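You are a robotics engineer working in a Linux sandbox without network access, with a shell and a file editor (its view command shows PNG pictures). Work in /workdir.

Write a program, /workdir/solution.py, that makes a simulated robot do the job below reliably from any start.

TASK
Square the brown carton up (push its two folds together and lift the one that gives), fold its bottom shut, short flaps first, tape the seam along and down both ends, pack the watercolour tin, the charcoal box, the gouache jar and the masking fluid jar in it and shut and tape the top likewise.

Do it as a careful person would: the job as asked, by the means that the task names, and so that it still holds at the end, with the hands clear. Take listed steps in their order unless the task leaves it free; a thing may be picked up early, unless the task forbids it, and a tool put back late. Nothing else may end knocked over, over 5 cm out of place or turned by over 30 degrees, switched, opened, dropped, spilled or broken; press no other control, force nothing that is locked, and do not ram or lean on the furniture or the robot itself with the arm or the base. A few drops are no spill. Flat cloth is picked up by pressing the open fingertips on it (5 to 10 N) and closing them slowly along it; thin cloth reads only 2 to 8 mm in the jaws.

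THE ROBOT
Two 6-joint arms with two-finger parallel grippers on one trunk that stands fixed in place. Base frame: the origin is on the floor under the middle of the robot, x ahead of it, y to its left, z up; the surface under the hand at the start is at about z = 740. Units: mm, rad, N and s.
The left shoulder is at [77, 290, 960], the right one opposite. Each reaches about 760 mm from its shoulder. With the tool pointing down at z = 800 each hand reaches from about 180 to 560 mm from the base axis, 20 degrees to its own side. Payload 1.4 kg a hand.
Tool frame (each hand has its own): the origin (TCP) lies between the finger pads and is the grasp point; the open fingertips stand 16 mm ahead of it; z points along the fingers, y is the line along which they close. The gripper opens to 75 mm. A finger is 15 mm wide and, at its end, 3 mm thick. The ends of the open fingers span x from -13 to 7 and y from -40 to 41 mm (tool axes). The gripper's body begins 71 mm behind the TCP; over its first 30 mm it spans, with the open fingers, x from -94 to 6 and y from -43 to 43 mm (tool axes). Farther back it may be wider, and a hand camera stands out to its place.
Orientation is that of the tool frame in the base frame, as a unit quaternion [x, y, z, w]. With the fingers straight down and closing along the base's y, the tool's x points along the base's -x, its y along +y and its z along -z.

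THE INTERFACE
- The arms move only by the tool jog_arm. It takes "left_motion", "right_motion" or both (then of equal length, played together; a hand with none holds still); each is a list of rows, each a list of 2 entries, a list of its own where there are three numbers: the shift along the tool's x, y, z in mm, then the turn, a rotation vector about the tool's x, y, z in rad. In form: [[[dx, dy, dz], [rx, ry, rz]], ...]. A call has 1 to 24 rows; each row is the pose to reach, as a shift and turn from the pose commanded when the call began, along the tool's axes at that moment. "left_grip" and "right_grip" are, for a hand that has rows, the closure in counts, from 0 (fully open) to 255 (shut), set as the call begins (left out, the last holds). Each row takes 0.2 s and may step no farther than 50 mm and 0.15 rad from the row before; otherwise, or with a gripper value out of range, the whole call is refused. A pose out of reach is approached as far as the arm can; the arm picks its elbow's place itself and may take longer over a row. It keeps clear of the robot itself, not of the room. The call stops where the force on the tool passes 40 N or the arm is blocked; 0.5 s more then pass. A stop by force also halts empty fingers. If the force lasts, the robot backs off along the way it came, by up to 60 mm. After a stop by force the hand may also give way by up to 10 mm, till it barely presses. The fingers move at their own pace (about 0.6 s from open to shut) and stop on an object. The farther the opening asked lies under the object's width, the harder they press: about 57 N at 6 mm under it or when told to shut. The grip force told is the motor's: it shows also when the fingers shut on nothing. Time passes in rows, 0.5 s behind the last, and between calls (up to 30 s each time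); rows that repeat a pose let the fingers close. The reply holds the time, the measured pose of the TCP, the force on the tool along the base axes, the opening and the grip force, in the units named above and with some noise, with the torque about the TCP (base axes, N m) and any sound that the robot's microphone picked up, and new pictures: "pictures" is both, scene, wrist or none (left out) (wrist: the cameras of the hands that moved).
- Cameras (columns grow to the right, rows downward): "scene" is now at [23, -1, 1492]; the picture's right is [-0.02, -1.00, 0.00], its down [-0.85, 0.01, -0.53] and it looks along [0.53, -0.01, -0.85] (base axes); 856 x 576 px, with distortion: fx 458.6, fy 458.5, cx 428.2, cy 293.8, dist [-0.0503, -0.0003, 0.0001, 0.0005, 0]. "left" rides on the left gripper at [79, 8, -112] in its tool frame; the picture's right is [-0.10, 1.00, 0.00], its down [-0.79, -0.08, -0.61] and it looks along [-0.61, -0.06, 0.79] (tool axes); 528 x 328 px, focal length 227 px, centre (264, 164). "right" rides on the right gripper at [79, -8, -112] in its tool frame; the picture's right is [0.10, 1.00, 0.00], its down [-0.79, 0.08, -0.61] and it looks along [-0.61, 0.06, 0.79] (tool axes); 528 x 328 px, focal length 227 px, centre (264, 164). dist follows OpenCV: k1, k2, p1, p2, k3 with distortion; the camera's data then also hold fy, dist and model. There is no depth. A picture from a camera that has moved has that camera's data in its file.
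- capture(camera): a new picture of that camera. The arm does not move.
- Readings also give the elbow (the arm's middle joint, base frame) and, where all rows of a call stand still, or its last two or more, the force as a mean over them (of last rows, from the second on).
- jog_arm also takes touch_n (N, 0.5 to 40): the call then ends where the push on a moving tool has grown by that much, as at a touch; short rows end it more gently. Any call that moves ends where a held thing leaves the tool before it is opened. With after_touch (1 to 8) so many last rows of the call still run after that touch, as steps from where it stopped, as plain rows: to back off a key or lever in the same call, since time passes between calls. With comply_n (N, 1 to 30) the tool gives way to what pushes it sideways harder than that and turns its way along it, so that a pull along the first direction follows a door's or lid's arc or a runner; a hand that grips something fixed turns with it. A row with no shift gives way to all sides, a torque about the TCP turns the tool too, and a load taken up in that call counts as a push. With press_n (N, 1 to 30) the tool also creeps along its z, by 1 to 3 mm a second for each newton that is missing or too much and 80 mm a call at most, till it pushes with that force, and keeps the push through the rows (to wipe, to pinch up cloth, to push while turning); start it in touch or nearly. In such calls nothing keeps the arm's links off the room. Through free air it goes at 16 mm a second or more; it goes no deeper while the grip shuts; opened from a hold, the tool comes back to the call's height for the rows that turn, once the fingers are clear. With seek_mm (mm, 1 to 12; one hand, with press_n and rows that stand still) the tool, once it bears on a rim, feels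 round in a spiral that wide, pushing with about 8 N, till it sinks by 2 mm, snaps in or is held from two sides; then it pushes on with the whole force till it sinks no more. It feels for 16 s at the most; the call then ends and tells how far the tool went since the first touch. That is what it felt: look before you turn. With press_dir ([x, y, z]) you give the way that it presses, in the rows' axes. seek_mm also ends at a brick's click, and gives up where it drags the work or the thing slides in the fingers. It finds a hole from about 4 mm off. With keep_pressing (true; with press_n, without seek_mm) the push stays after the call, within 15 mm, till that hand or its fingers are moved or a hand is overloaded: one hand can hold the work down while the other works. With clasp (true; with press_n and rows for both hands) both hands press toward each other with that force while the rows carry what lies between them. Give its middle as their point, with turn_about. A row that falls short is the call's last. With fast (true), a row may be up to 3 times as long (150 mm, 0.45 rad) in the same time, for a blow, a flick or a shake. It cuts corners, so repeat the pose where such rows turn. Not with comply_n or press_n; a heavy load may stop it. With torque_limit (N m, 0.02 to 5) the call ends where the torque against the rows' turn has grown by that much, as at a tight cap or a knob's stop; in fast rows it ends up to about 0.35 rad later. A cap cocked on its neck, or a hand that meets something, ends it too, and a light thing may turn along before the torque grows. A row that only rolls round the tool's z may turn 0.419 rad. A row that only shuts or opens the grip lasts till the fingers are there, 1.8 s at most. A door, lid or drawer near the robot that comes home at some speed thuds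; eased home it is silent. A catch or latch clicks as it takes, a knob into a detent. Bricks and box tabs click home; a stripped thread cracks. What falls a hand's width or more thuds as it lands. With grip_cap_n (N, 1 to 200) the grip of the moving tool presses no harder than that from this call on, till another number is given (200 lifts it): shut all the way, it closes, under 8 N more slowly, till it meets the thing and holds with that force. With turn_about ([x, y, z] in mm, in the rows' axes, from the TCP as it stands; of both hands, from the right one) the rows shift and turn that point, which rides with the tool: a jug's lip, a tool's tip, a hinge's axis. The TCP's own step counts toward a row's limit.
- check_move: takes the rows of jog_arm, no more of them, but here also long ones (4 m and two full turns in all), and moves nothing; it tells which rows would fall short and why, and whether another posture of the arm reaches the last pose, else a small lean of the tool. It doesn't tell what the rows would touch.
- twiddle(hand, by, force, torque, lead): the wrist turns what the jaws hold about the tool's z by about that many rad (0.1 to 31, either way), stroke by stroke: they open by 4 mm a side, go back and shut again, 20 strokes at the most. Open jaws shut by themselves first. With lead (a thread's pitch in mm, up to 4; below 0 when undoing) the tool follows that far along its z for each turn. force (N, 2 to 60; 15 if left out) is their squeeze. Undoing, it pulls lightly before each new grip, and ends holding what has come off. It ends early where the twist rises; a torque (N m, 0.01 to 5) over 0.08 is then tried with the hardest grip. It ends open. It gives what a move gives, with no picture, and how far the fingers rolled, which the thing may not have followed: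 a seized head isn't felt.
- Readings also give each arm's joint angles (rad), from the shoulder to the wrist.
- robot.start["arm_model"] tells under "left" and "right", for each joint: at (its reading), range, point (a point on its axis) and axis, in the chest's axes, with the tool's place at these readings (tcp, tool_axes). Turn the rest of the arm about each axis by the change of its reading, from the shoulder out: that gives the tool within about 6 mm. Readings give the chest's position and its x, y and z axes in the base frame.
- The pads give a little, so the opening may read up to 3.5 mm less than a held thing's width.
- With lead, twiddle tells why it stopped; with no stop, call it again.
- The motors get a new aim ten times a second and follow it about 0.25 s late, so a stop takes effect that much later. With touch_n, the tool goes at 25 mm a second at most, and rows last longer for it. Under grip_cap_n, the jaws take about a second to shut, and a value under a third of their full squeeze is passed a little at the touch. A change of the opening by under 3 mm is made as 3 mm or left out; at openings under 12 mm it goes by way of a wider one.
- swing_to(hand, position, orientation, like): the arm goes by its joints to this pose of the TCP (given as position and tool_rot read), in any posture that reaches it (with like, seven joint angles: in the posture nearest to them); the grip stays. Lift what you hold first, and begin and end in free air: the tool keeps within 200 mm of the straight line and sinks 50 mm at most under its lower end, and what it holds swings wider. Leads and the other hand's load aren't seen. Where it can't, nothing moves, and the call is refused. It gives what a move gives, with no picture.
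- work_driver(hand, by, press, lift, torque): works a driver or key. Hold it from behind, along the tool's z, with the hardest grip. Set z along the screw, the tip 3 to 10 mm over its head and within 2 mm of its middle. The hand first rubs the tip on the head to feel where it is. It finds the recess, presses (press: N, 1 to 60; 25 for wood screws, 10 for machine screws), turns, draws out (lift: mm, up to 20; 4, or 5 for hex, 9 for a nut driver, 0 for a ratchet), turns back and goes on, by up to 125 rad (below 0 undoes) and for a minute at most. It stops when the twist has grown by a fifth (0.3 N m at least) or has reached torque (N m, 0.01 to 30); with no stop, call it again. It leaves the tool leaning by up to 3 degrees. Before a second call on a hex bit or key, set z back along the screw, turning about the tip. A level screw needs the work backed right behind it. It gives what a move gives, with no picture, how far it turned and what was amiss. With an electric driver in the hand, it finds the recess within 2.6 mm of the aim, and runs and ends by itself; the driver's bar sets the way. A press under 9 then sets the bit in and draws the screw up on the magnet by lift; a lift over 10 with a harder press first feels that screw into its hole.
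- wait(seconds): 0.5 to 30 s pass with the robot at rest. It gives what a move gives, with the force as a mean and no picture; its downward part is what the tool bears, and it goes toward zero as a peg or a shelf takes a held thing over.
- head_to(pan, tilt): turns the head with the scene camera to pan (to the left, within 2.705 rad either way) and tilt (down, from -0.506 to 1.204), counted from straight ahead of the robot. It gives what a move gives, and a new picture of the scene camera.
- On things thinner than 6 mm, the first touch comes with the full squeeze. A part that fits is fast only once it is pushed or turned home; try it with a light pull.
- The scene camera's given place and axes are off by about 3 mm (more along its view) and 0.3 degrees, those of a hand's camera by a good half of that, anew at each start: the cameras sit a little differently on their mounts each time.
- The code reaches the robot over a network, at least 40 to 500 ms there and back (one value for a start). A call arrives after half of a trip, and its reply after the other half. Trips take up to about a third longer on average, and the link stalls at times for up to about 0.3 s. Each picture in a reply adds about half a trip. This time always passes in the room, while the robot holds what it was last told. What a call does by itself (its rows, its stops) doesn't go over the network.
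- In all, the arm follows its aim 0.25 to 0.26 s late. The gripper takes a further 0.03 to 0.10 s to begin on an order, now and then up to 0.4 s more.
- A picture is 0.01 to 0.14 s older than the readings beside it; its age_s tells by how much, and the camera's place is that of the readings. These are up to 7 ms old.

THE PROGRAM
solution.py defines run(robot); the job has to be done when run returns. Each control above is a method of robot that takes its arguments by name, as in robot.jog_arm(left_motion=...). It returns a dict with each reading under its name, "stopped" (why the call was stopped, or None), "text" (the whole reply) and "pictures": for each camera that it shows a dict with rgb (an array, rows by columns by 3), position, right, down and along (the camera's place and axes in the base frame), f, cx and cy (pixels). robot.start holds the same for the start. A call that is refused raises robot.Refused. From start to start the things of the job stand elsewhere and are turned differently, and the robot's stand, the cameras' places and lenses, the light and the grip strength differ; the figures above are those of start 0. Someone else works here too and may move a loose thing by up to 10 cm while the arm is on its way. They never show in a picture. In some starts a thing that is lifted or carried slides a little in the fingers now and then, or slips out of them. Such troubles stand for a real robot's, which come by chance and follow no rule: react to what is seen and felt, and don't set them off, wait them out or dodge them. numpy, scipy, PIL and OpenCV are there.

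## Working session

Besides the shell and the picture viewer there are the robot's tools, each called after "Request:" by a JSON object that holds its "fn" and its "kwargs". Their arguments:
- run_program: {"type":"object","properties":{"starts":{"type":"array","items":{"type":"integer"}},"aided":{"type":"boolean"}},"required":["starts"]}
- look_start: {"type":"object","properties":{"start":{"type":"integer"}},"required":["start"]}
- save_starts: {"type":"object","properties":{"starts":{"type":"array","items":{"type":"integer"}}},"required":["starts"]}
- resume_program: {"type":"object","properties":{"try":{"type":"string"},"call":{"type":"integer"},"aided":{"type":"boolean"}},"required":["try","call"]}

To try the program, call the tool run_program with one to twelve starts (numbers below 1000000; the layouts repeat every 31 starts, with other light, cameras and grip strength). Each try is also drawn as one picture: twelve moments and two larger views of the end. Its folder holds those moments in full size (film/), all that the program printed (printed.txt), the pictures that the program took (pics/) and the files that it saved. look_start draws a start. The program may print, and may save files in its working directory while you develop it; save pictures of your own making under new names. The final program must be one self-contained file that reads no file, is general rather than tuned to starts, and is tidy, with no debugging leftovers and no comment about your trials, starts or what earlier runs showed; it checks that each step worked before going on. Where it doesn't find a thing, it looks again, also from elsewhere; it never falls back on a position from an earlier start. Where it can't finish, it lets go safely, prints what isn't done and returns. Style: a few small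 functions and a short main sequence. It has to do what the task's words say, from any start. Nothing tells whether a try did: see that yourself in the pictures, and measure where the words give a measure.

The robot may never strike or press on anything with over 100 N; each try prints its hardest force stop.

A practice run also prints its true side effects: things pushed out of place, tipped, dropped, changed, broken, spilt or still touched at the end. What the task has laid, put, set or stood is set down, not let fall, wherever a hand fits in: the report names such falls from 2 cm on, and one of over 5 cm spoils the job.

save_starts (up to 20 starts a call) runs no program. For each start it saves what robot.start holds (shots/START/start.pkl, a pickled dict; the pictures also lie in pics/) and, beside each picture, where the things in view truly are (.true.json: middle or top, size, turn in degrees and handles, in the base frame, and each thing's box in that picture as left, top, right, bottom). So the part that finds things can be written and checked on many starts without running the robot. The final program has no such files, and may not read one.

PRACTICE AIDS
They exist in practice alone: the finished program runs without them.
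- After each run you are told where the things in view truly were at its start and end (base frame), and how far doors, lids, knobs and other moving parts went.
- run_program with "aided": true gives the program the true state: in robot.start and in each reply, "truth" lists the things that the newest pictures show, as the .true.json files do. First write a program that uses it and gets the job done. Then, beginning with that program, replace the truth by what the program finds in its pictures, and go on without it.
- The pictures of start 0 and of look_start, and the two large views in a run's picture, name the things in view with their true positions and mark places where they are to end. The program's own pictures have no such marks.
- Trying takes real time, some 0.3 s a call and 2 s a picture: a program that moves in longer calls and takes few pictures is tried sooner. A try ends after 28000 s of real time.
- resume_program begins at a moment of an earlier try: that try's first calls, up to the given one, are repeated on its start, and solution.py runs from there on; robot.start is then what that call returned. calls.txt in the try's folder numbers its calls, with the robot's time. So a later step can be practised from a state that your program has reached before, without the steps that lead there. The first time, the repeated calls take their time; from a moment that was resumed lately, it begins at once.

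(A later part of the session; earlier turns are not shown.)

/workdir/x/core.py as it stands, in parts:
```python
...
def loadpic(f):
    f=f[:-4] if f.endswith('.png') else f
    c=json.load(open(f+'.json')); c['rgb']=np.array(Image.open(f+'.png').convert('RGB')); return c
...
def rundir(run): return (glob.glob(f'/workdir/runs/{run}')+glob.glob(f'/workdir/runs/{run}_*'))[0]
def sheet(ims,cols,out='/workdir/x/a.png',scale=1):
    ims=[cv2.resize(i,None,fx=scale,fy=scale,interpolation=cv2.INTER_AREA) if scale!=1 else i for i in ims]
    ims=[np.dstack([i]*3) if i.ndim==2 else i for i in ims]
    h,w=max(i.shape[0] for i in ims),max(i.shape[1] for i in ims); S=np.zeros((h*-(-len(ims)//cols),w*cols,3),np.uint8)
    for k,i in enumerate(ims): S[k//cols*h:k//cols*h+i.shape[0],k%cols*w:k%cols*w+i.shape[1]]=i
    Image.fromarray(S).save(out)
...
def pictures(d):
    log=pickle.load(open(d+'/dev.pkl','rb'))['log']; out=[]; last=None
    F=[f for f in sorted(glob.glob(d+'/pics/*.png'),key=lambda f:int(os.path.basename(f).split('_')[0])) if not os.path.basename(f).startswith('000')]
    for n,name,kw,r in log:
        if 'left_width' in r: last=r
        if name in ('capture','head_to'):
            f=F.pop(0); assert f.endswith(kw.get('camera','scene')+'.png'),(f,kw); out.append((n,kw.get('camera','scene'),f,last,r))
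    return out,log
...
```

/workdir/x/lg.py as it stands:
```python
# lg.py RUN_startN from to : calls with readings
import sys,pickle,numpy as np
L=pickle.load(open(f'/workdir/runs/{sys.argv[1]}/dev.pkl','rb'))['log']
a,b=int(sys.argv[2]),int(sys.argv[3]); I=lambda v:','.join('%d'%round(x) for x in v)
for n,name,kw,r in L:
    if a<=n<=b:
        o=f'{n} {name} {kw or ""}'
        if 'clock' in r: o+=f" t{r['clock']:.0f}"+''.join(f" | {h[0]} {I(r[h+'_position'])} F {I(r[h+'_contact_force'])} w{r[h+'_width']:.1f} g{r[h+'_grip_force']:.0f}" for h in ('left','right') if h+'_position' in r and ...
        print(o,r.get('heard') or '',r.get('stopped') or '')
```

Request:
{"fn": "run_program", "kwargs": {"starts": [1,5,8,12], "aided": true}}

```text
start 1: the program ran to its end; ended at 243 s after 141 calls; force stops 0; side effects: kit carton front bottom is still touched; kit carton back bottom is still touched; picture: runs/069_start1/film.png
truly, at the start (base frame, mm): brown carton middle [402.0, -53.0, 742.0], turned -97.0 degrees; watercolour tin middle [436.0, 133.0, 751.0], turned 90.0 degrees; brown carton inside top [358.0, -48.0, 813.0], turned -97.0 degrees; charcoal box middle [624.0, 222.0, 753.0], turned 26.0 degrees; gouache jar middle [421.0, 218.0, 761.0], turned 131.0 degrees; masking fluid jar middle [577.0, 105.0, 761.0], turned -72.0 degrees; brown carton back bottom flap middle [300.0, -182.0, 751.0], turned to 0.0 degrees (shut 90.0, open 0.0); brown carton front bottom flap middle [317.0, -43.0, 742.0], turned to 0.0 degrees (shut 90.0, open 0.0); brown carton left bottom flap middle [324.0, -14.0, 748.0], turned to 0.0 degrees (shut 90.0, open 0.0); brown carton back wall middle [386.0, -192.0, 751.0], turned to 178.0 degrees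 (shut 90.0, open 0.0); brown carton left wall middle [406.0, -23.0, 748.0], turned to 2.0 degrees (shut 90.0, open 0.0); brown carton left top flap middle [488.0, -33.0, 748.0], turned to 0.0 degrees (shut 90.0, open 0.0); brown carton back top flap middle [472.0, -202.0, 751.0], turned to 0.0 degrees (shut 90.0, open 0.0); brown carton front top flap middle [488.0, -63.0, 742.0], turned to 0.0 degrees (shut 90.0, open 0.0)
truly, at the end (base frame, mm): brown carton middle [340.0, -77.0, 861.0], turned -98.0 degrees; brown carton inside top [411.0, -87.0, 906.0], turned -98.0 degrees; charcoal box middle [624.0, 222.0, 753.0], turned 26.0 degrees; masking fluid jar middle [577.0, 105.0, 761.0], turned -72.0 degrees; brown carton front bottom flap middle [348.0, -78.0, 947.0], turned to 12.6 degrees (shut 90.0, open 0.0); brown carton back bottom flap middle [473.0, -95.0, 947.0], turned to 15.1 degrees (shut 90.0, open 0.0); brown carton left bottom flap middle [421.0, -21.0, 914.0], turned to 80.4 degrees (shut 90.0, open 0.0); brown carton right bottom flap middle [401.0, -153.0, 915.0], turned to 78.7 degrees (shut 90.0, open 0.0); brown carton back wall middle [482.0, -96.0, 861.0], turned to 89.6 degrees (shut 90.0, open 0.0); brown carton left wall middle [426.0, 14.0, 861.0], turned to 90.4 degrees (shut 90.0, open 0.0); brown carton right wall middle [397.0, -187.0, 861.0], turned to 90.4 degrees (shut 90.0, open 0.0); carton leaflet middle [750.0, -93.0, 873.0], turned -99.0 degrees; red tape gun middle [504.0, -489.0, 769.0], turned 9.0 degrees
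truly, parts that move: brown carton back bottom flap turns from 90 (shut) to 0 (open) degrees: 0 at the start, -1.5 to 18 on the way, 15.1 at the end; brown carton front bottom flap turns from 90 (shut) to 0 (open) degrees: 0 at the start, 0 to 17.3 on the way, 12.6 at the end; brown carton left bottom flap turns from 90 (shut) to 0 (open) degrees: 0 at the start, 0 to 145.3 on the way, 80.4 at the end; brown carton back wall turns from 90 (shut) to 0 (open) degrees: 178 at the start, 45 to 178 on the way, 89.6 at the end; brown carton left wall turns from 90 (shut) to 0 (open) degrees: 2 at the start, 2 to 135 on the way, 90.4 at the end; brown carton left top flap turns from 90 (shut) to 0 (open) degrees: 0 at the start, 0 to 1.4 on the way, 1.2 at the end; brown carton back top flap turns from 90 (shut) to 0 (open) degrees: 0 at the start, 0 to 1.3 on the way, 1.3 at the end; brown carton front top flap turns from 90 (shut) to 0 (open) degrees: 0 at the start, -0.2 to 3.9 on the way, 0.5 at the end
ERR Trouble('a move ended early: stopped in row 3 (right hand): the arm was blocked; the commanded pose is now the measured one') ['experiment:1734', 'job:1729', 'fold_long_flaps:1359', 'move:401', 's cpu 12

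start 5: the program ran to its end; ended at 244 s after 167 calls; force stops 0; side effects: kit carton front bottom is still touched; kit carton back bottom is still touched; picture: runs/069_start5/film.png
truly, at the start (base frame, mm): brown carton middle [383.0, -264.0, 742.0], turned -80.0 degrees; watercolour tin middle [323.0, 24.0, 751.0], turned 91.0 degrees; brown carton inside top [339.0, -271.0, 813.0], turned -80.0 degrees; charcoal box middle [575.0, 43.0, 753.0], turned -178.0 degrees; gouache jar middle [368.0, -81.0, 761.0], turned -96.0 degrees; masking fluid jar middle [270.0, -90.0, 761.0], turned 74.0 degrees; brown carton front bottom flap middle [298.0, -278.0, 742.0], turned to 0.0 degrees (shut 90.0, open 0.0); brown carton left bottom flap middle [297.0, -248.0, 748.0], turned to 0.0 degrees (shut 90.0, open 0.0); brown carton back bottom flap middle [322.0, -416.0, 751.0], turned to 0.0 degrees (shut 90.0, open 0.0); brown carton left wall middle [378.0, -234.0, 748.0], turned to 2.0 degrees (shut 90.0, open 0.0); brown carton back wall middle [407.0, -402.0, 751.0], turned to 178.0 degrees (shut 90.0, open 0.0); brown carton left top flap middle [459.0, -220.0, 748.0], turned to 0.0 degrees (shut 90.0, open 0.0); brown carton front top flap middle [468.0, -249.0, 742.0], turned to 0.0 degrees (shut 90.0, open 0.0); brown carton back top flap middle [492.0, -387.0, 751.0], turned to 0.0 degrees (shut 90.0, open 0.0); red tape gun middle [445.0, -637.0, 769.0], turned 3.0 degrees; carton leaflet middle [712.0, -334.0, 873.0], turned -95.0 degrees
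truly, at the end (base frame, mm): brown carton middle [344.0, -125.0, 861.0], turned -99.0 degrees; brown carton inside top [415.0, -136.0, 906.0], turned -99.0 degrees; charcoal box middle [575.0, 43.0, 753.0], turned -178.0 degrees; brown carton front bottom flap middle [346.0, -125.0, 948.0], turned to 3.3 degrees (shut 90.0, open 0.0); brown carton back bottom flap middle [482.0, -149.0, 948.0], turned to 6.0 degrees (shut 90.0, open 0.0); brown carton left bottom flap middle [425.0, -66.0, 928.0], turned to 56.2 degrees (shut 90.0, open 0.0); brown carton right bottom flap middle [405.0, -204.0, 917.0], turned to 75.1 degrees (shut 90.0, open 0.0); brown carton back wall middle [485.0, -150.0, 861.0], turned to 91.1 degrees (shut 90.0, open 0.0); brown carton left wall middle [431.0, -37.0, 861.0], turned to 88.9 degrees (shut 90.0, open 0.0); brown carton right wall middle [399.0, -238.0, 861.0], turned to 88.9 degrees (shut 90.0, open 0.0); brown carton back top flap middle [485.0, -150.0, 775.0], turned to 1.2 degrees (shut 90.0, open 0.0); carton leaflet middle [712.0, -334.0, 873.0], turned -95.0 degrees
truly, parts that move: brown carton front bottom flap turns from 90 (shut) to 0 (open) degrees: 0 at the start, 0 to 3.8 on the way, 3.3 at the end; brown carton left bottom flap turns from 90 (shut) to 0 (open) degrees: 0 at the start, 0 to 104.5 on the way, 56.2 at the end; brown carton back bottom flap turns from 90 (shut) to 0 (open) degrees: 0 at the start, -1 to 6.9 on the way, 6 at the end; brown carton left wall turns from 90 (shut) to 0 (open) degrees: 2 at the start, 2 to 135 on the way, 88.9 at the end; brown carton back wall turns from 90 (shut) to 0 (open) degrees: 178 at the start, 45 to 178 on the way, 91.1 at the end; brown carton left top flap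 turns from 90 (shut) to 0 (open) degrees: 0 at the start, 0 to 1.3 on the way, 1.2 at the end; brown carton front top flap turns from 90 (shut) to 0 (open) degrees: 0 at the start, -1.1 to 2.4 on the way, 1.2 at the end; brown carton back top flap turns from 90 (shut) to 0 (open) degrees: 0 at the start, -0.3 to 1.2 on the way, 1.2 at the end
ERR Trouble('a move ended early: stopped in row 3 (right hand): the arm was blocked (hand on something outside); the commanded pose is now the measured one') ['experiment:1734', 'job:1729', 'fold_long cpu 17

start 8: the program ran to its end; ended at 325 s after 182 calls; force stops 0; side effects: kit carton front bottom is still touched; kit carton back bottom is still touched; picture: runs/069_start8/film.png
truly, at the start (base frame, mm): watercolour tin middle [426.0, -52.0, 751.0], turned -84.0 degrees; brown carton inside top [552.0, -171.0, 813.0], turned -152.0 degrees; charcoal box middle [491.0, 69.0, 753.0], turned -146.0 degrees; gouache jar middle [673.0, -51.0, 761.0], turned -110.0 degrees; masking fluid jar middle [639.0, 26.0, 761.0], turned 14.0 degrees; brown carton back bottom flap middle [409.0, -200.0, 751.0], turned to 0.0 degrees (shut 90.0, open 0.0); brown carton back wall middle [450.0, -276.0, 751.0], turned to 178.0 degrees (shut 90.0, open 0.0); brown carton back top flap middle [490.0, -352.0, 751.0], turned to 0.0 degrees (shut 90.0, open 0.0); brown carton front bottom flap middle [533.0, -134.0, 742.0], turned to 0.0 degrees (shut 90.0, open 0.0); brown carton left bottom flap middle [561.0, -123.0, 748.0], turned to 0.0 degrees (shut 90.0, open 0.0); brown carton left wall middle [600.0, -196.0, 748.0], turned to 2.0 degrees (shut 90.0, open 0.0); brown carton left top flap middle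 [639.0, -269.0, 748.0], turned to 0.0 degrees (shut 90.0, open 0.0)
truly, at the end (base frame, mm): brown carton middle [352.0, -120.0, 861.0], turned -98.0 degrees; watercolour tin middle [644.0, 99.0, 751.0], turned -84.0 degrees; brown carton inside top [424.0, -129.0, 906.0], turned -98.0 degrees; charcoal box middle [495.0, 106.0, 753.0], turned -101.0 degrees; gouache jar middle [557.0, 0.0, 761.0], turned -112.0 degrees; masking fluid jar middle [639.0, 26.0, 761.0], turned 14.0 degrees; brown carton front bottom flap middle [361.0, -121.0, 947.0], turned to 14.7 degrees (shut 90.0, open 0.0); brown carton back bottom flap middle [486.0, -137.0, 947.0], turned to 14.7 degrees (shut 90.0, open 0.0); brown carton left bottom flap middle [433.0, -63.0, 915.0], turned to 79.6 degrees (shut 90.0, open 0.0); brown carton right bottom flap middle [415.0, -195.0, 915.0], turned to 79.6 degrees (shut 90.0, open 0.0); brown carton left wall middle [437.0, -28.0, 862.0], turned to 90.3 degrees (shut 90.0, open 0.0); brown carton right wall middle [410.0, -230.0, 861.0], turned to 90.3 degrees (shut 90.0, open 0.0)
truly, parts that move: brown carton back bottom flap turns from 90 (shut) to 0 (open) degrees: 0 at the start, -1.5 to 17.1 on the way, 14.7 at the end; brown carton back wall turns from 90 (shut) to 0 (open) degrees: 178 at the start, 45 to 178 on the way, 89.7 at the end; brown carton back top flap turns from 90 (shut) to 0 (open) degrees: 0 at the start, 0 to 1.1 on the way, 0.9 at the end; brown carton front bottom flap turns from 90 (shut) to 0 (open) degrees: 0 at the start, -1.2 to 16.4 on the way, 14.7 at the end; brown carton left bottom flap turns from 90 (shut) to 0 (open) degrees: 0 at the start, 0 to 145.2 on the way, 79.6 at the end; brown carton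 left wall turns from 90 (shut) to 0 (open) degrees: 2 at the start, 2 to 135 on the way, 90.3 at the end; brown carton left top flap turns from 90 (shut) to 0 (open) degrees: 0 at the start, 0 to 1.4 on the way, 1.2 at the end; brown carton right bottom flap turns from 90 (shut) to 0 (open) degrees: -0 at the start, -0.1 to 144.9 on the way, 79.6 at the end
ERR Trouble('a move ended early: stopped in row 3 (right hand): the arm was blocked; the commanded pose is now the measured one') ['experiment:1734', 'job:1729', 'fold_long_flaps:1359', 'move:401', 's cpu 16

start 12: the program ran to its end; ended at 223 s after 125 calls; force stops 0; side effects: none; picture: runs/069_start12/film.png
truly, at the start (base frame, mm): brown carton middle [411.0, -171.0, 742.0], turned -92.0 degrees; watercolour tin middle [381.0, 26.0, 751.0], turned -131.0 degrees; brown carton inside top [367.0, -170.0, 813.0], turned -92.0 degrees; charcoal box middle [267.0, 147.0, 753.0], turned 56.0 degrees; gouache jar middle [531.0, 53.0, 761.0], turned -160.0 degrees; masking fluid jar middle [541.0, 134.0, 761.0], turned -109.0 degrees; brown carton left bottom flap middle [330.0, -138.0, 748.0], turned to 0.0 degrees (shut 90.0, open 0.0); brown carton front bottom flap middle [325.0, -168.0, 742.0], turned to 0.0 degrees (shut 90.0, open 0.0); brown carton left wall middle [412.0, -141.0, 748.0], turned to 2.0 degrees (shut 90.0, open 0.0); brown carton back bottom flap middle [321.0, -308.0, 751.0], turned to 0.0 degrees (shut 90.0, open 0.0); brown carton back wall middle [407.0, -311.0, 751.0], turned to 178.0 degrees (shut 90.0, open 0.0); brown carton left top flap middle [494.0, -143.0, 748.0], turned to 0.0 degrees (shut 90.0, open 0.0); brown carton front top flap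 middle [498.0, -173.0, 742.0], turned to 0.0 degrees (shut 90.0, open 0.0); brown carton back top flap middle [493.0, -313.0, 751.0], turned to 0.0 degrees (shut 90.0, open 0.0)
truly, at the end (base frame, mm): brown carton middle [405.0, 17.0, 742.0], turned -85.0 degrees; watercolour tin middle [425.0, 152.0, 751.0], turned -86.0 degrees; charcoal box middle [265.0, 155.0, 753.0], turned 61.0 degrees; gouache jar middle [257.0, 50.0, 761.0], turned -145.0 degrees; frame side middle [322.0, -804.0, 827.0], turned -90.0 degrees; red tape gun middle [433.0, -561.0, 769.0], turned 19.0 degrees; frame side middle [322.0, -871.0, 827.0], turned 90.0 degrees; wooden holder middle [322.0, -837.0, 753.0], turned -90.0 degrees; glazing sheet middle [475.0, -830.0, 808.0], turned -90.0 degrees; small picture middle [535.0, -830.0, 808.0], turned -90.0 degrees
truly, parts that move: brown carton left bottom flap turns from 90 (shut) to 0 (open) degrees: 0 at the start, 0 to 0 on the way, 0 at the end; brown carton front bottom flap turns from 90 (shut) to 0 (open) degrees: 0 at the start, 0 to 0.5 on the way, 0.4 at the end; brown carton left wall turns from 90 (shut) to 0 (open) degrees: 2 at the start, 2 to 57.8 on the way, 17.6 at the end; brown carton back bottom flap turns from 90 (shut) to 0 (open) degrees: 0 at the start, 0 to 0 on the way, 0 at the end; brown carton back wall turns from 90 (shut) to 0 (open) degrees: 178 at the start, 122.2 to 178 on the way, 162.4 at the end; brown carton left top flap turns from 90 (shut) to 0 (open) degrees: 0 at the start, 0 to 0 on the way, 0 at the end; brown carton front top flap turns from 90 (shut) to 0 (open) degrees: 0 at the start, 0 to 0.1 on the way, 0.1 at the end; brown carton back top flap turns from 90 (shut) to 0 (open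) degrees: 0 at the start, 0 to 0 on the way, 0 at the end
ERR Trouble("the carton can't be found") ['experiment:1734', 'job:1729', 'square_up:1190', 'find:798'] cpu 17
```

```bash
cd /workdir; for d in runs/069*; do echo $d; grep -v SNAP $d/log.txt | tail -n 12 | cut -c1-200; done
```

```text
runs/069_start1
  carry 0 #100 | l p 453,46,914 off 4,-2,-5 deg 1,-2,0 F -2,8,-1 w 12 | r p 451,-188,917 off 0,3,-2 deg 0,0,0 F -4,-7,0 w 12
  carry 0 #101 | l p 468,39,896 off 9,-2,1 deg 0,-3,0 F -3,8,0 w 12 | r p 459,-194,892 off 0,2,-2 deg 0,0,0 F -4,-8,-1 w 12
  carry 0 #102 | l p 461,39,867 off 2,-2,5 deg -1,-1,0 F 2,9,0 w 12 | r p 454,-195,864 off -5,2,1 deg 0,1,0 F -1,-10,1 w 12
  carton [408.8 -79.2  -1.5  92.4   0.    0.    0.    0. ] standing 
  true #105 lw:92 [406.0, -84.0, 906.0] -92.0 tilt 90
STEP 3 fold_short_flaps
  shorts 0 #120 ftf:3 l_f:145 lw:90 r_f:145 [408.0, -81.0, 906.0] -91.0 tilt 90
  shorts 0 #120 | l p 403,-7,877 off 1,3,-3 deg 1,0,1 F 0,-4,7 w 0 | r p 399,-153,876 off 1,-4,-4 deg -1,0,-1 F 0,2,3 w 0
  carton [411.2 -77.7  -1.3  89.5  85.1  86.3   0.    0. ] standing 
  true #125 l_f:79 lw:89 r_f:78 [408.0, -78.0, 906.0] -91.0 tilt 90
STEP 4 fold_long_flaps
ERR Trouble('a move ended early: stopped in row 3 (right hand): the arm was blocked; the commanded pose is now the measured one') ['experiment:1734', 'job:1729', 'fold_long_flaps:1359', 'move:401', 's
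runs/069_start12
  square 60 #94 | l p 421,-37,755 off 9,-30,-1 deg -4,-4,-1 F 0,-2,4 w 0 | r p 401,-279,876 off -3,24,3 deg 6,2,0 F 2,-3,-1 w 8
  square 80 #96 lw:34 [363.0, -83.0, 854.0] -93.0 tilt 31
  square 80 #96 | l p 419,-20,755 off 8,-14,0 deg -2,-3,0 F 3,-5,2 w 0 | r p 404,-248,887 off -2,10,-1 deg 3,1,0 F 3,-2,-1 w 8
  square 95 #98 lw:34 [362.0, -71.0, 857.0] -90.0 tilt 34
  square 95 #98 | l p 418,-10,753 off 6,-6,-1 deg 0,-2,0 F 0,-3,5 w 0 | r p 404,-220,885 off -2,4,-1 deg 1,1,0 F 2,0,0 w 8
  square 110 #100 lw:30 [360.0, -55.0, 860.0] -92.0 tilt 40
  square 110 #100 | l p 418,-7,751 off 6,-4,-1 deg 0,-2,0 F 1,-1,5 w 0 | r p 404,-192,875 off -3,-1,0 deg 0,1,0 F 1,-4,2 w 8
  square 120 #102 lw:29 [361.0, -49.0, 862.0] -90.0 tilt 43
  square 120 #102 | l p 418,-6,751 off 6,-3,-1 deg 0,-2,1 F 2,-2,5 w 0 | r p 406,-172,859 off -2,1,-1 deg 0,0,0 F -1,-1,1 w 8
  square 150 #105 lw:29 [357.0, 41.0, 842.0] -86.0 tilt 19
  square 150 #105 | l p 415,110,924 off 0,4,-4 deg 1,0,0 F 1,0,-2 w 0 | r p 407,-132,810 off -2,0,-2 deg 0,0,0 F -1,0,1 w 8
ERR Trouble("the carton can't be found") ['experiment:1734', 'job:1729', 'square_up:1190', 'find:798']
runs/069_start5
  carry 0 #126 | l p 455,-9,916 off 6,0,-4 deg 1,-2,1 F -3,10,-2 w 12 | r p 453,-244,920 off 3,3,1 deg 2,-1,0 F -3,-10,0 w 12
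  carry 0 #127 | l p 474,-7,900 off 14,-1,6 deg -1,-4,1 F -3,12,2 w 12 | r p 462,-242,901 off 3,2,6 deg 2,-1,-1 F -3,-10,1 w 12
  carry 0 #128 | l p 464,-4,869 off 5,2,7 deg -1,-1,1 F 2,11,3 w 12 | r p 452,-239,870 off -7,5,7 deg 2,2,-1 F 0,-11,4 w 12
  carton [ 408.1 -123.6   -3.7   93.2    0.     0.     0.     0. ] standing 
  true #131 lw:93 [411.0, -126.0, 906.0] -94.0 tilt 90
STEP 3 fold_short_flaps
  shorts 0 #146 l_f:104 lw:92 r_f:141 [419.0, -127.0, 906.0] -94.0 tilt 90
  shorts 0 #146 | l p 424,-65,914 off 15,-10,34 deg -4,-6,0 F 0,-3,10 w 0 | r p 400,-198,879 off 0,-4,-1 deg 0,1,0 F 0,2,2 w 0
  carton [ 411.  -130.4   -1.1   87.7   84.7   86.5    0.     0. ] standing 
  true #151 l_f:56 lw:87 r_f:75 [413.0, -125.0, 906.0] -91.0 tilt 90
STEP 4 fold_long_flaps
ERR Trouble('a move ended early: stopped in row 3 (right hand): the arm was blocked (hand on something outside); the commanded pose is now the measured one') ['experiment:1734', 'job:1729', 'fold_long
runs/069_start8
  carry 0 #142 | l p 471,-5,915 off 9,3,-5 deg 1,-3,1 F -4,10,-2 w 11 | r p 460,-240,922 off -1,6,2 deg 2,0,0 F -4,-9,0 w 11
  carry 0 #143 | l p 486,-5,899 off 15,1,4 deg 0,-4,1 F -4,10,0 w 11 | r p 468,-239,899 off -3,5,5 deg 2,1,0 F -6,-8,0 w 11
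  carry 0 #144 | l p 479,-4,864 off 8,2,2 deg 0,-2,1 F 2,9,2 w 11 | r p 463,-238,866 off -8,6,3 deg 2,2,0 F 0,-9,2 w 11
  carton [ 420.  -122.7   -3.6   92.5    0.     0.     0.     0. ] standing 
  true #147 lw:93 [417.0, -127.0, 906.0] -94.0 tilt 90
STEP 3 fold_short_flaps
  shorts 0 #162 l_f:145 lw:92 r_f:144 [419.0, -125.0, 906.0] -95.0 tilt 90
  shorts 0 #162 | l p 421,-49,879 off 3,5,-1 deg 1,0,1 F 2,-4,3 w 0 | r p 406,-197,875 off -4,-4,-5 deg -1,1,0 F 0,3,3 w 0
  carton [ 426.3 -122.9   -2.9   90.3   87.    86.3    0.     0. ] standing 
  true #167 l_f:79 lw:89 r_f:78 [421.0, -123.0, 906.0] -94.0 tilt 90
STEP 4 fold_long_flaps
ERR Trouble('a move ended early: stopped in row 3 (right hand): the arm was blocked; the commanded pose is now the measured one') ['experiment:1734', 'job:1729', 'fold_long_flaps:1359', 'move:401', 's
```

```bash
cd /workdir; grep square runs/069_start12/log.txt | head -13 | cut -c1-150; grep square runs/069_start1/log.txt | cut -c1-150;  python3 x/lg.py 069_start1 126 140; rm -f x/a.png; cd x; python3 - <<'E'
from core import *
ims=[]
for r,ks in (('069_start1',(-1,)),('069_start5',(-1,))):
    P,_=pictures(rundir(r))
    ims+=[loadpic(P[k][2])['rgb'][60:400,240:700] for k in ks]
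P,_=pictures(rundir('069_start5')); ims+=[loadpic(p[2])['rgb'][60:400,240:700] for p in P if p[0]==146]
P,_=pictures(rundir('069_start12')); ims+=[loadpic(p[2])['rgb'][60:400,240:700] for p in P if p[0] in(90,92,94)]
sheet(ims,3)
E
```

```text
STEP 1 square_up
  square 7 #84 lw:9 [366.0, -113.0, 814.0] -92.0 tilt 0
  square 7 #84 | l p 412,-12,757 off 0,-5,2 deg 0,-1,0 F -3,24,12 w 0 | r p 392,-358,776 off -11,14,7 deg 3,3,0 F 0,-26,2 w 6
  square 13 #86 lw:24 [365.0, -113.0, 814.0] -92.0 tilt 0
  square 13 #86 | l p 412,-12,757 off 0,-5,2 deg 0,-1,0 F -3,23,12 w 0 | r p 391,-349,804 off -11,20,21 deg 5,4,-1 F -1,-27,8 w 6
  square 22 #88 lw:54 [365.0, -118.0, 837.0] -98.0 tilt 15
  square 22 #88 | l p 419,-34,757 off 7,-27,1 deg -4,-4,-1 F 0,10,8 w 0 | r p 388,-280,855 off -15,83,51 deg 20,11,-6 F 0,-1,0 w 8
  square 32 #90 lw:34 [364.0, -115.0, 843.0] -98.0 tilt 20
  square 32 #90 | l p 418,-43,756 off 7,-36,0 deg -5,-4,-2 F -1,3,3 w 0 | r p 389,-286,852 off -15,66,26 deg 16,9,-4 F 2,-2,-1 w 8
  square 42 #92 lw:34 [365.0, -112.0, 846.0] -98.0 tilt 22
  square 42 #92 | l p 421,-40,755 off 9,-33,0 deg -5,-4,-1 F 0,-1,2 w 0 | r p 393,-290,861 off -11,47,15 deg 12,6,-2 F 3,-2,-1 w 8
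  square 60 #94 lw:34 [366.0, -102.0, 851.0] -97.0 tilt 27
  square 60 #94 | l p 421,-37,755 off 9,-30,-1 deg -4,-4,-1 F 0,-2,4 w 0 | r p 401,-279,876 off -3,24,3 deg 6,2,0 F 2,-3,-1 w 8
STEP 1 square_up
  square 7 #62 lw:7 [360.0, -56.0, 813.0] -88.0 tilt 0
  square 7 #62 | l p 404,50,756 off 1,-2,1 deg 0,0,0 F -4,23,14 w 0 | r p 411,-299,771 off -7,14,2 deg 2,2,0 F 3,-25,0 w 6
  square 13 #64 lw:16 [359.0, -56.0, 813.0] -89.0 tilt 0
  square 13 #64 | l p 404,50,756 off 1,-3,1 deg 0,0,0 F -4,23,13 w 0 | r p 409,-295,791 off -8,15,7 deg 3,3,0 F 2,-24,4 w 6
  square 22 #66 lw:47 [359.0, -57.0, 814.0] -89.0 tilt 0
  square 22 #66 | l p 404,51,756 off 1,-2,1 deg 0,0,0 F -2,19,12 w 0 | r p 409,-276,833 off -9,28,29 deg 8,3,-2 F 0,-19,10 w 7
  square 32 #68 lw:64 [359.0, -58.0, 814.0] -89.0 tilt 0
  square 32 #68 | l p 405,52,756 off 2,-1,0 deg 0,0,0 F 0,14,12 w 0 | r p 399,-232,871 off -17,60,45 deg 17,9,-4 F 2,-8,8 w 8
  square 42 #70 lw:61 [359.0, -58.0, 814.0] -89.0 tilt 0
  square 42 #70 | l p 405,53,755 off 2,1,0 deg 0,0,0 F -1,10,12 w 0 | r p 402,-237,870 off -14,41,25 deg 11,6,-2 F 2,-6,6 w 8
  square 60 #72 lw:66 [361.0, -59.0, 814.0] -88.0 tilt 0
  square 60 #72 | l p 405,54,755 off 2,2,0 deg 0,0,1 F -2,8,11 w 0 | r p 408,-227,877 off -7,17,5 deg 4,2,0 F 2,-5,3 w 7
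  square 80 #74 lw:81 [362.0, -59.0, 815.0] -87.0 tilt 1
  square 80 #74 | l p 405,57,754 off 2,3,0 deg 0,0,1 F 1,2,8 w 0 | r p 409,-191,888 off -4,7,1 deg 2,1,0 F 3,-2,2 w 7
  square 95 #76 lw:94 [362.0, -59.0, 815.0] -87.0 tilt 1
  square 95 #76 | l p 404,59,752 off 1,4,-1 deg 0,0,1 F 0,2,8 w 0 | r p 409,-159,891 off -3,5,4 deg 2,1,0 F 3,-2,1 w 8
  square 110 #78 lw:109 [362.0, -59.0, 815.0] -87.0 tilt 1
  square 110 #78 | l p 405,60,751 off 2,4,-1 deg 1,0,1 F 0,2,7 w 0 | r p 407,-124,883 off -3,7,8 deg 2,0,0 F 0,-1,5 w 8
  square 120 #80 lw:119 [362.0, -59.0, 815.0] -87.0 tilt 1
  square 120 #80 | l p 404,60,751 off 2,4,-1 deg 0,0,1 F 0,3,7 w 0 | r p 406,-105,873 off -3,9,13 deg 3,0,0 F 0,1,6 w 8
  square 150 #83 lw:135 [367.0, -51.0, 813.0] -87.0 tilt 0
  square 150 #83 | l p 399,168,926 off 0,3,-2 deg 1,0,0 F -1,0,-1 w 0 | r p 408,-66,849 off 0,7,36 deg 6,1,-1 F -2,-6,15 w 7
126 jog_arm {'left_grip': 255, 'right_grip': 255} t220 | l 446,219,1036 F 2,0,1 w0.0 g42 | r 478,-354,1001 F -3,1,-1 w0.0 g43  
127 jog_arm {'left_grip': 255, 'right_grip': 255} t225 | l 307,-47,1020 F 0,0,2 w0.0 g42 | r 504,-113,1024 F -3,0,-1 w0.0 g43  
128 capture {'camera': 'left'}  
129 capture {'camera': 'right'}  
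130 capture {'camera': 'scene'}  
131 jog_arm  t228 | l 304,-69,974 F 0,0,2 w0.0 g42 | r 498,-91,980 F 0,0,1 w0.0 g42  
132 jog_arm  t229 | l 308,-70,989 F 0,0,-2 w0.0 g43 | r 500,-90,980 F 0,0,1 w0.0 g42  
133 jog_arm  t230 | l 324,-72,988 F -2,2,-1 w0.0 g43 | r 483,-90,984 F 4,0,2 w0.0 g42  
134 jog_arm  t232 | l 333,-71,985 F -5,0,1 w0.0 g42 | r 475,-90,983 F 6,1,1 w0.0 g42  
135 jog_arm  t233 | l 338,-70,980 F -7,2,2 w0.0 g42 | r 467,-91,982 F 8,0,3 w0.0 g42  
136 jog_arm  t234 | l 341,-70,974 F -9,1,4 w0.0 g42 | r 465,-95,982 F 10,-1,3 w0.0 g42  
137 jog_arm  t236 | l 345,-70,972 F -12,4,7 w0.0 g42 | r 465,-99,981 F 10,1,4 w0.0 g42  
138 jog_arm  t237 | l 346,-71,964 F -16,2,11 w0.0 g42 | r 462,-99,980 F 14,0,7 w0.0 g42  
139 jog_arm  t239 | l 341,-74,962 F -3,2,2 w0.0 g42 | r 468,-101,986 F 2,-1,1 w0.0 g42  stopped in row 3 (right hand): the arm was blocked; the commanded pose is now the measured one
140 capture {'camera': 'scene'}  
```

View /workdir/x/a.png

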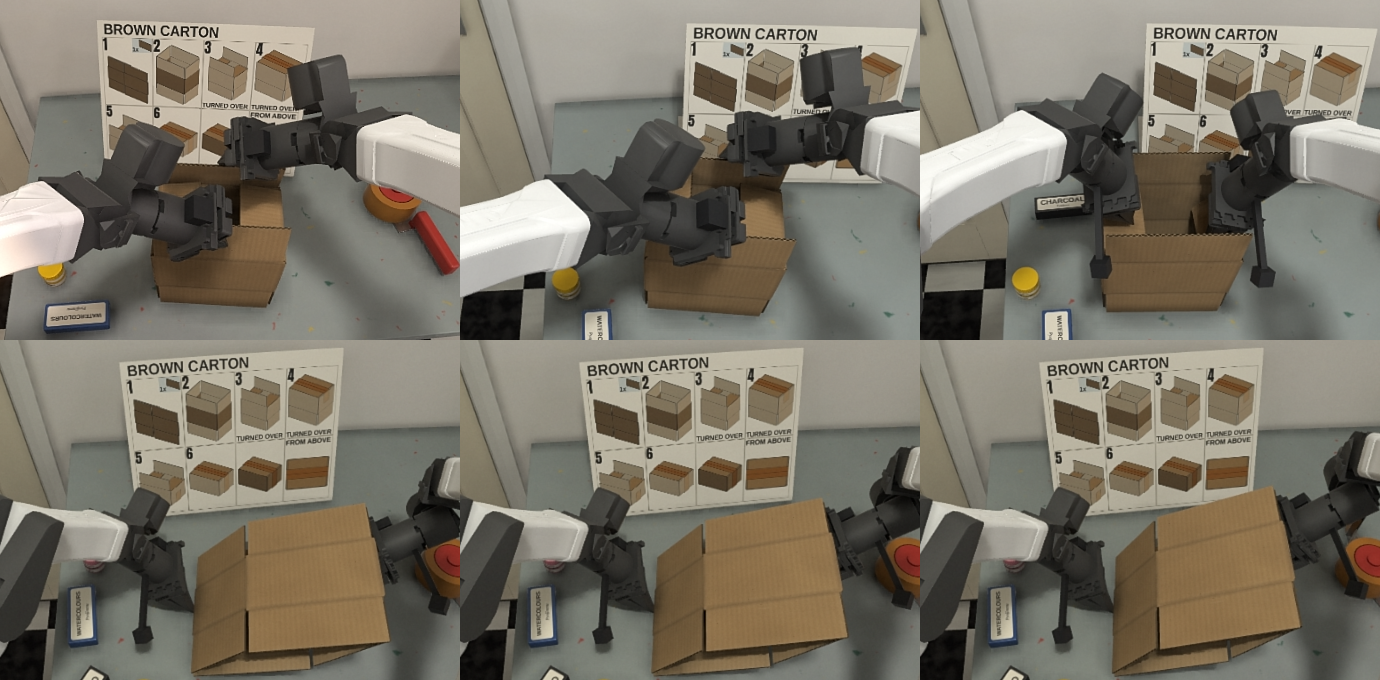

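```bash
cd /workdir; wc -l src/*
```

```text
  143 src/a_math.py
  162 src/b_arm.py
  136 src/c_rig.py
  190 src/d_view.py
  125 src/e_things.py
  153 src/f_find.py
  175 src/g_items.py
  109 src/h_square.py
   93 src/i_turn.py
   79 src/j_flaps.py
  110 src/k_tape.py
   64 src/l_pack.py
   42 src/y_main.py
  151 src/z_dev.py
 1732 total
```

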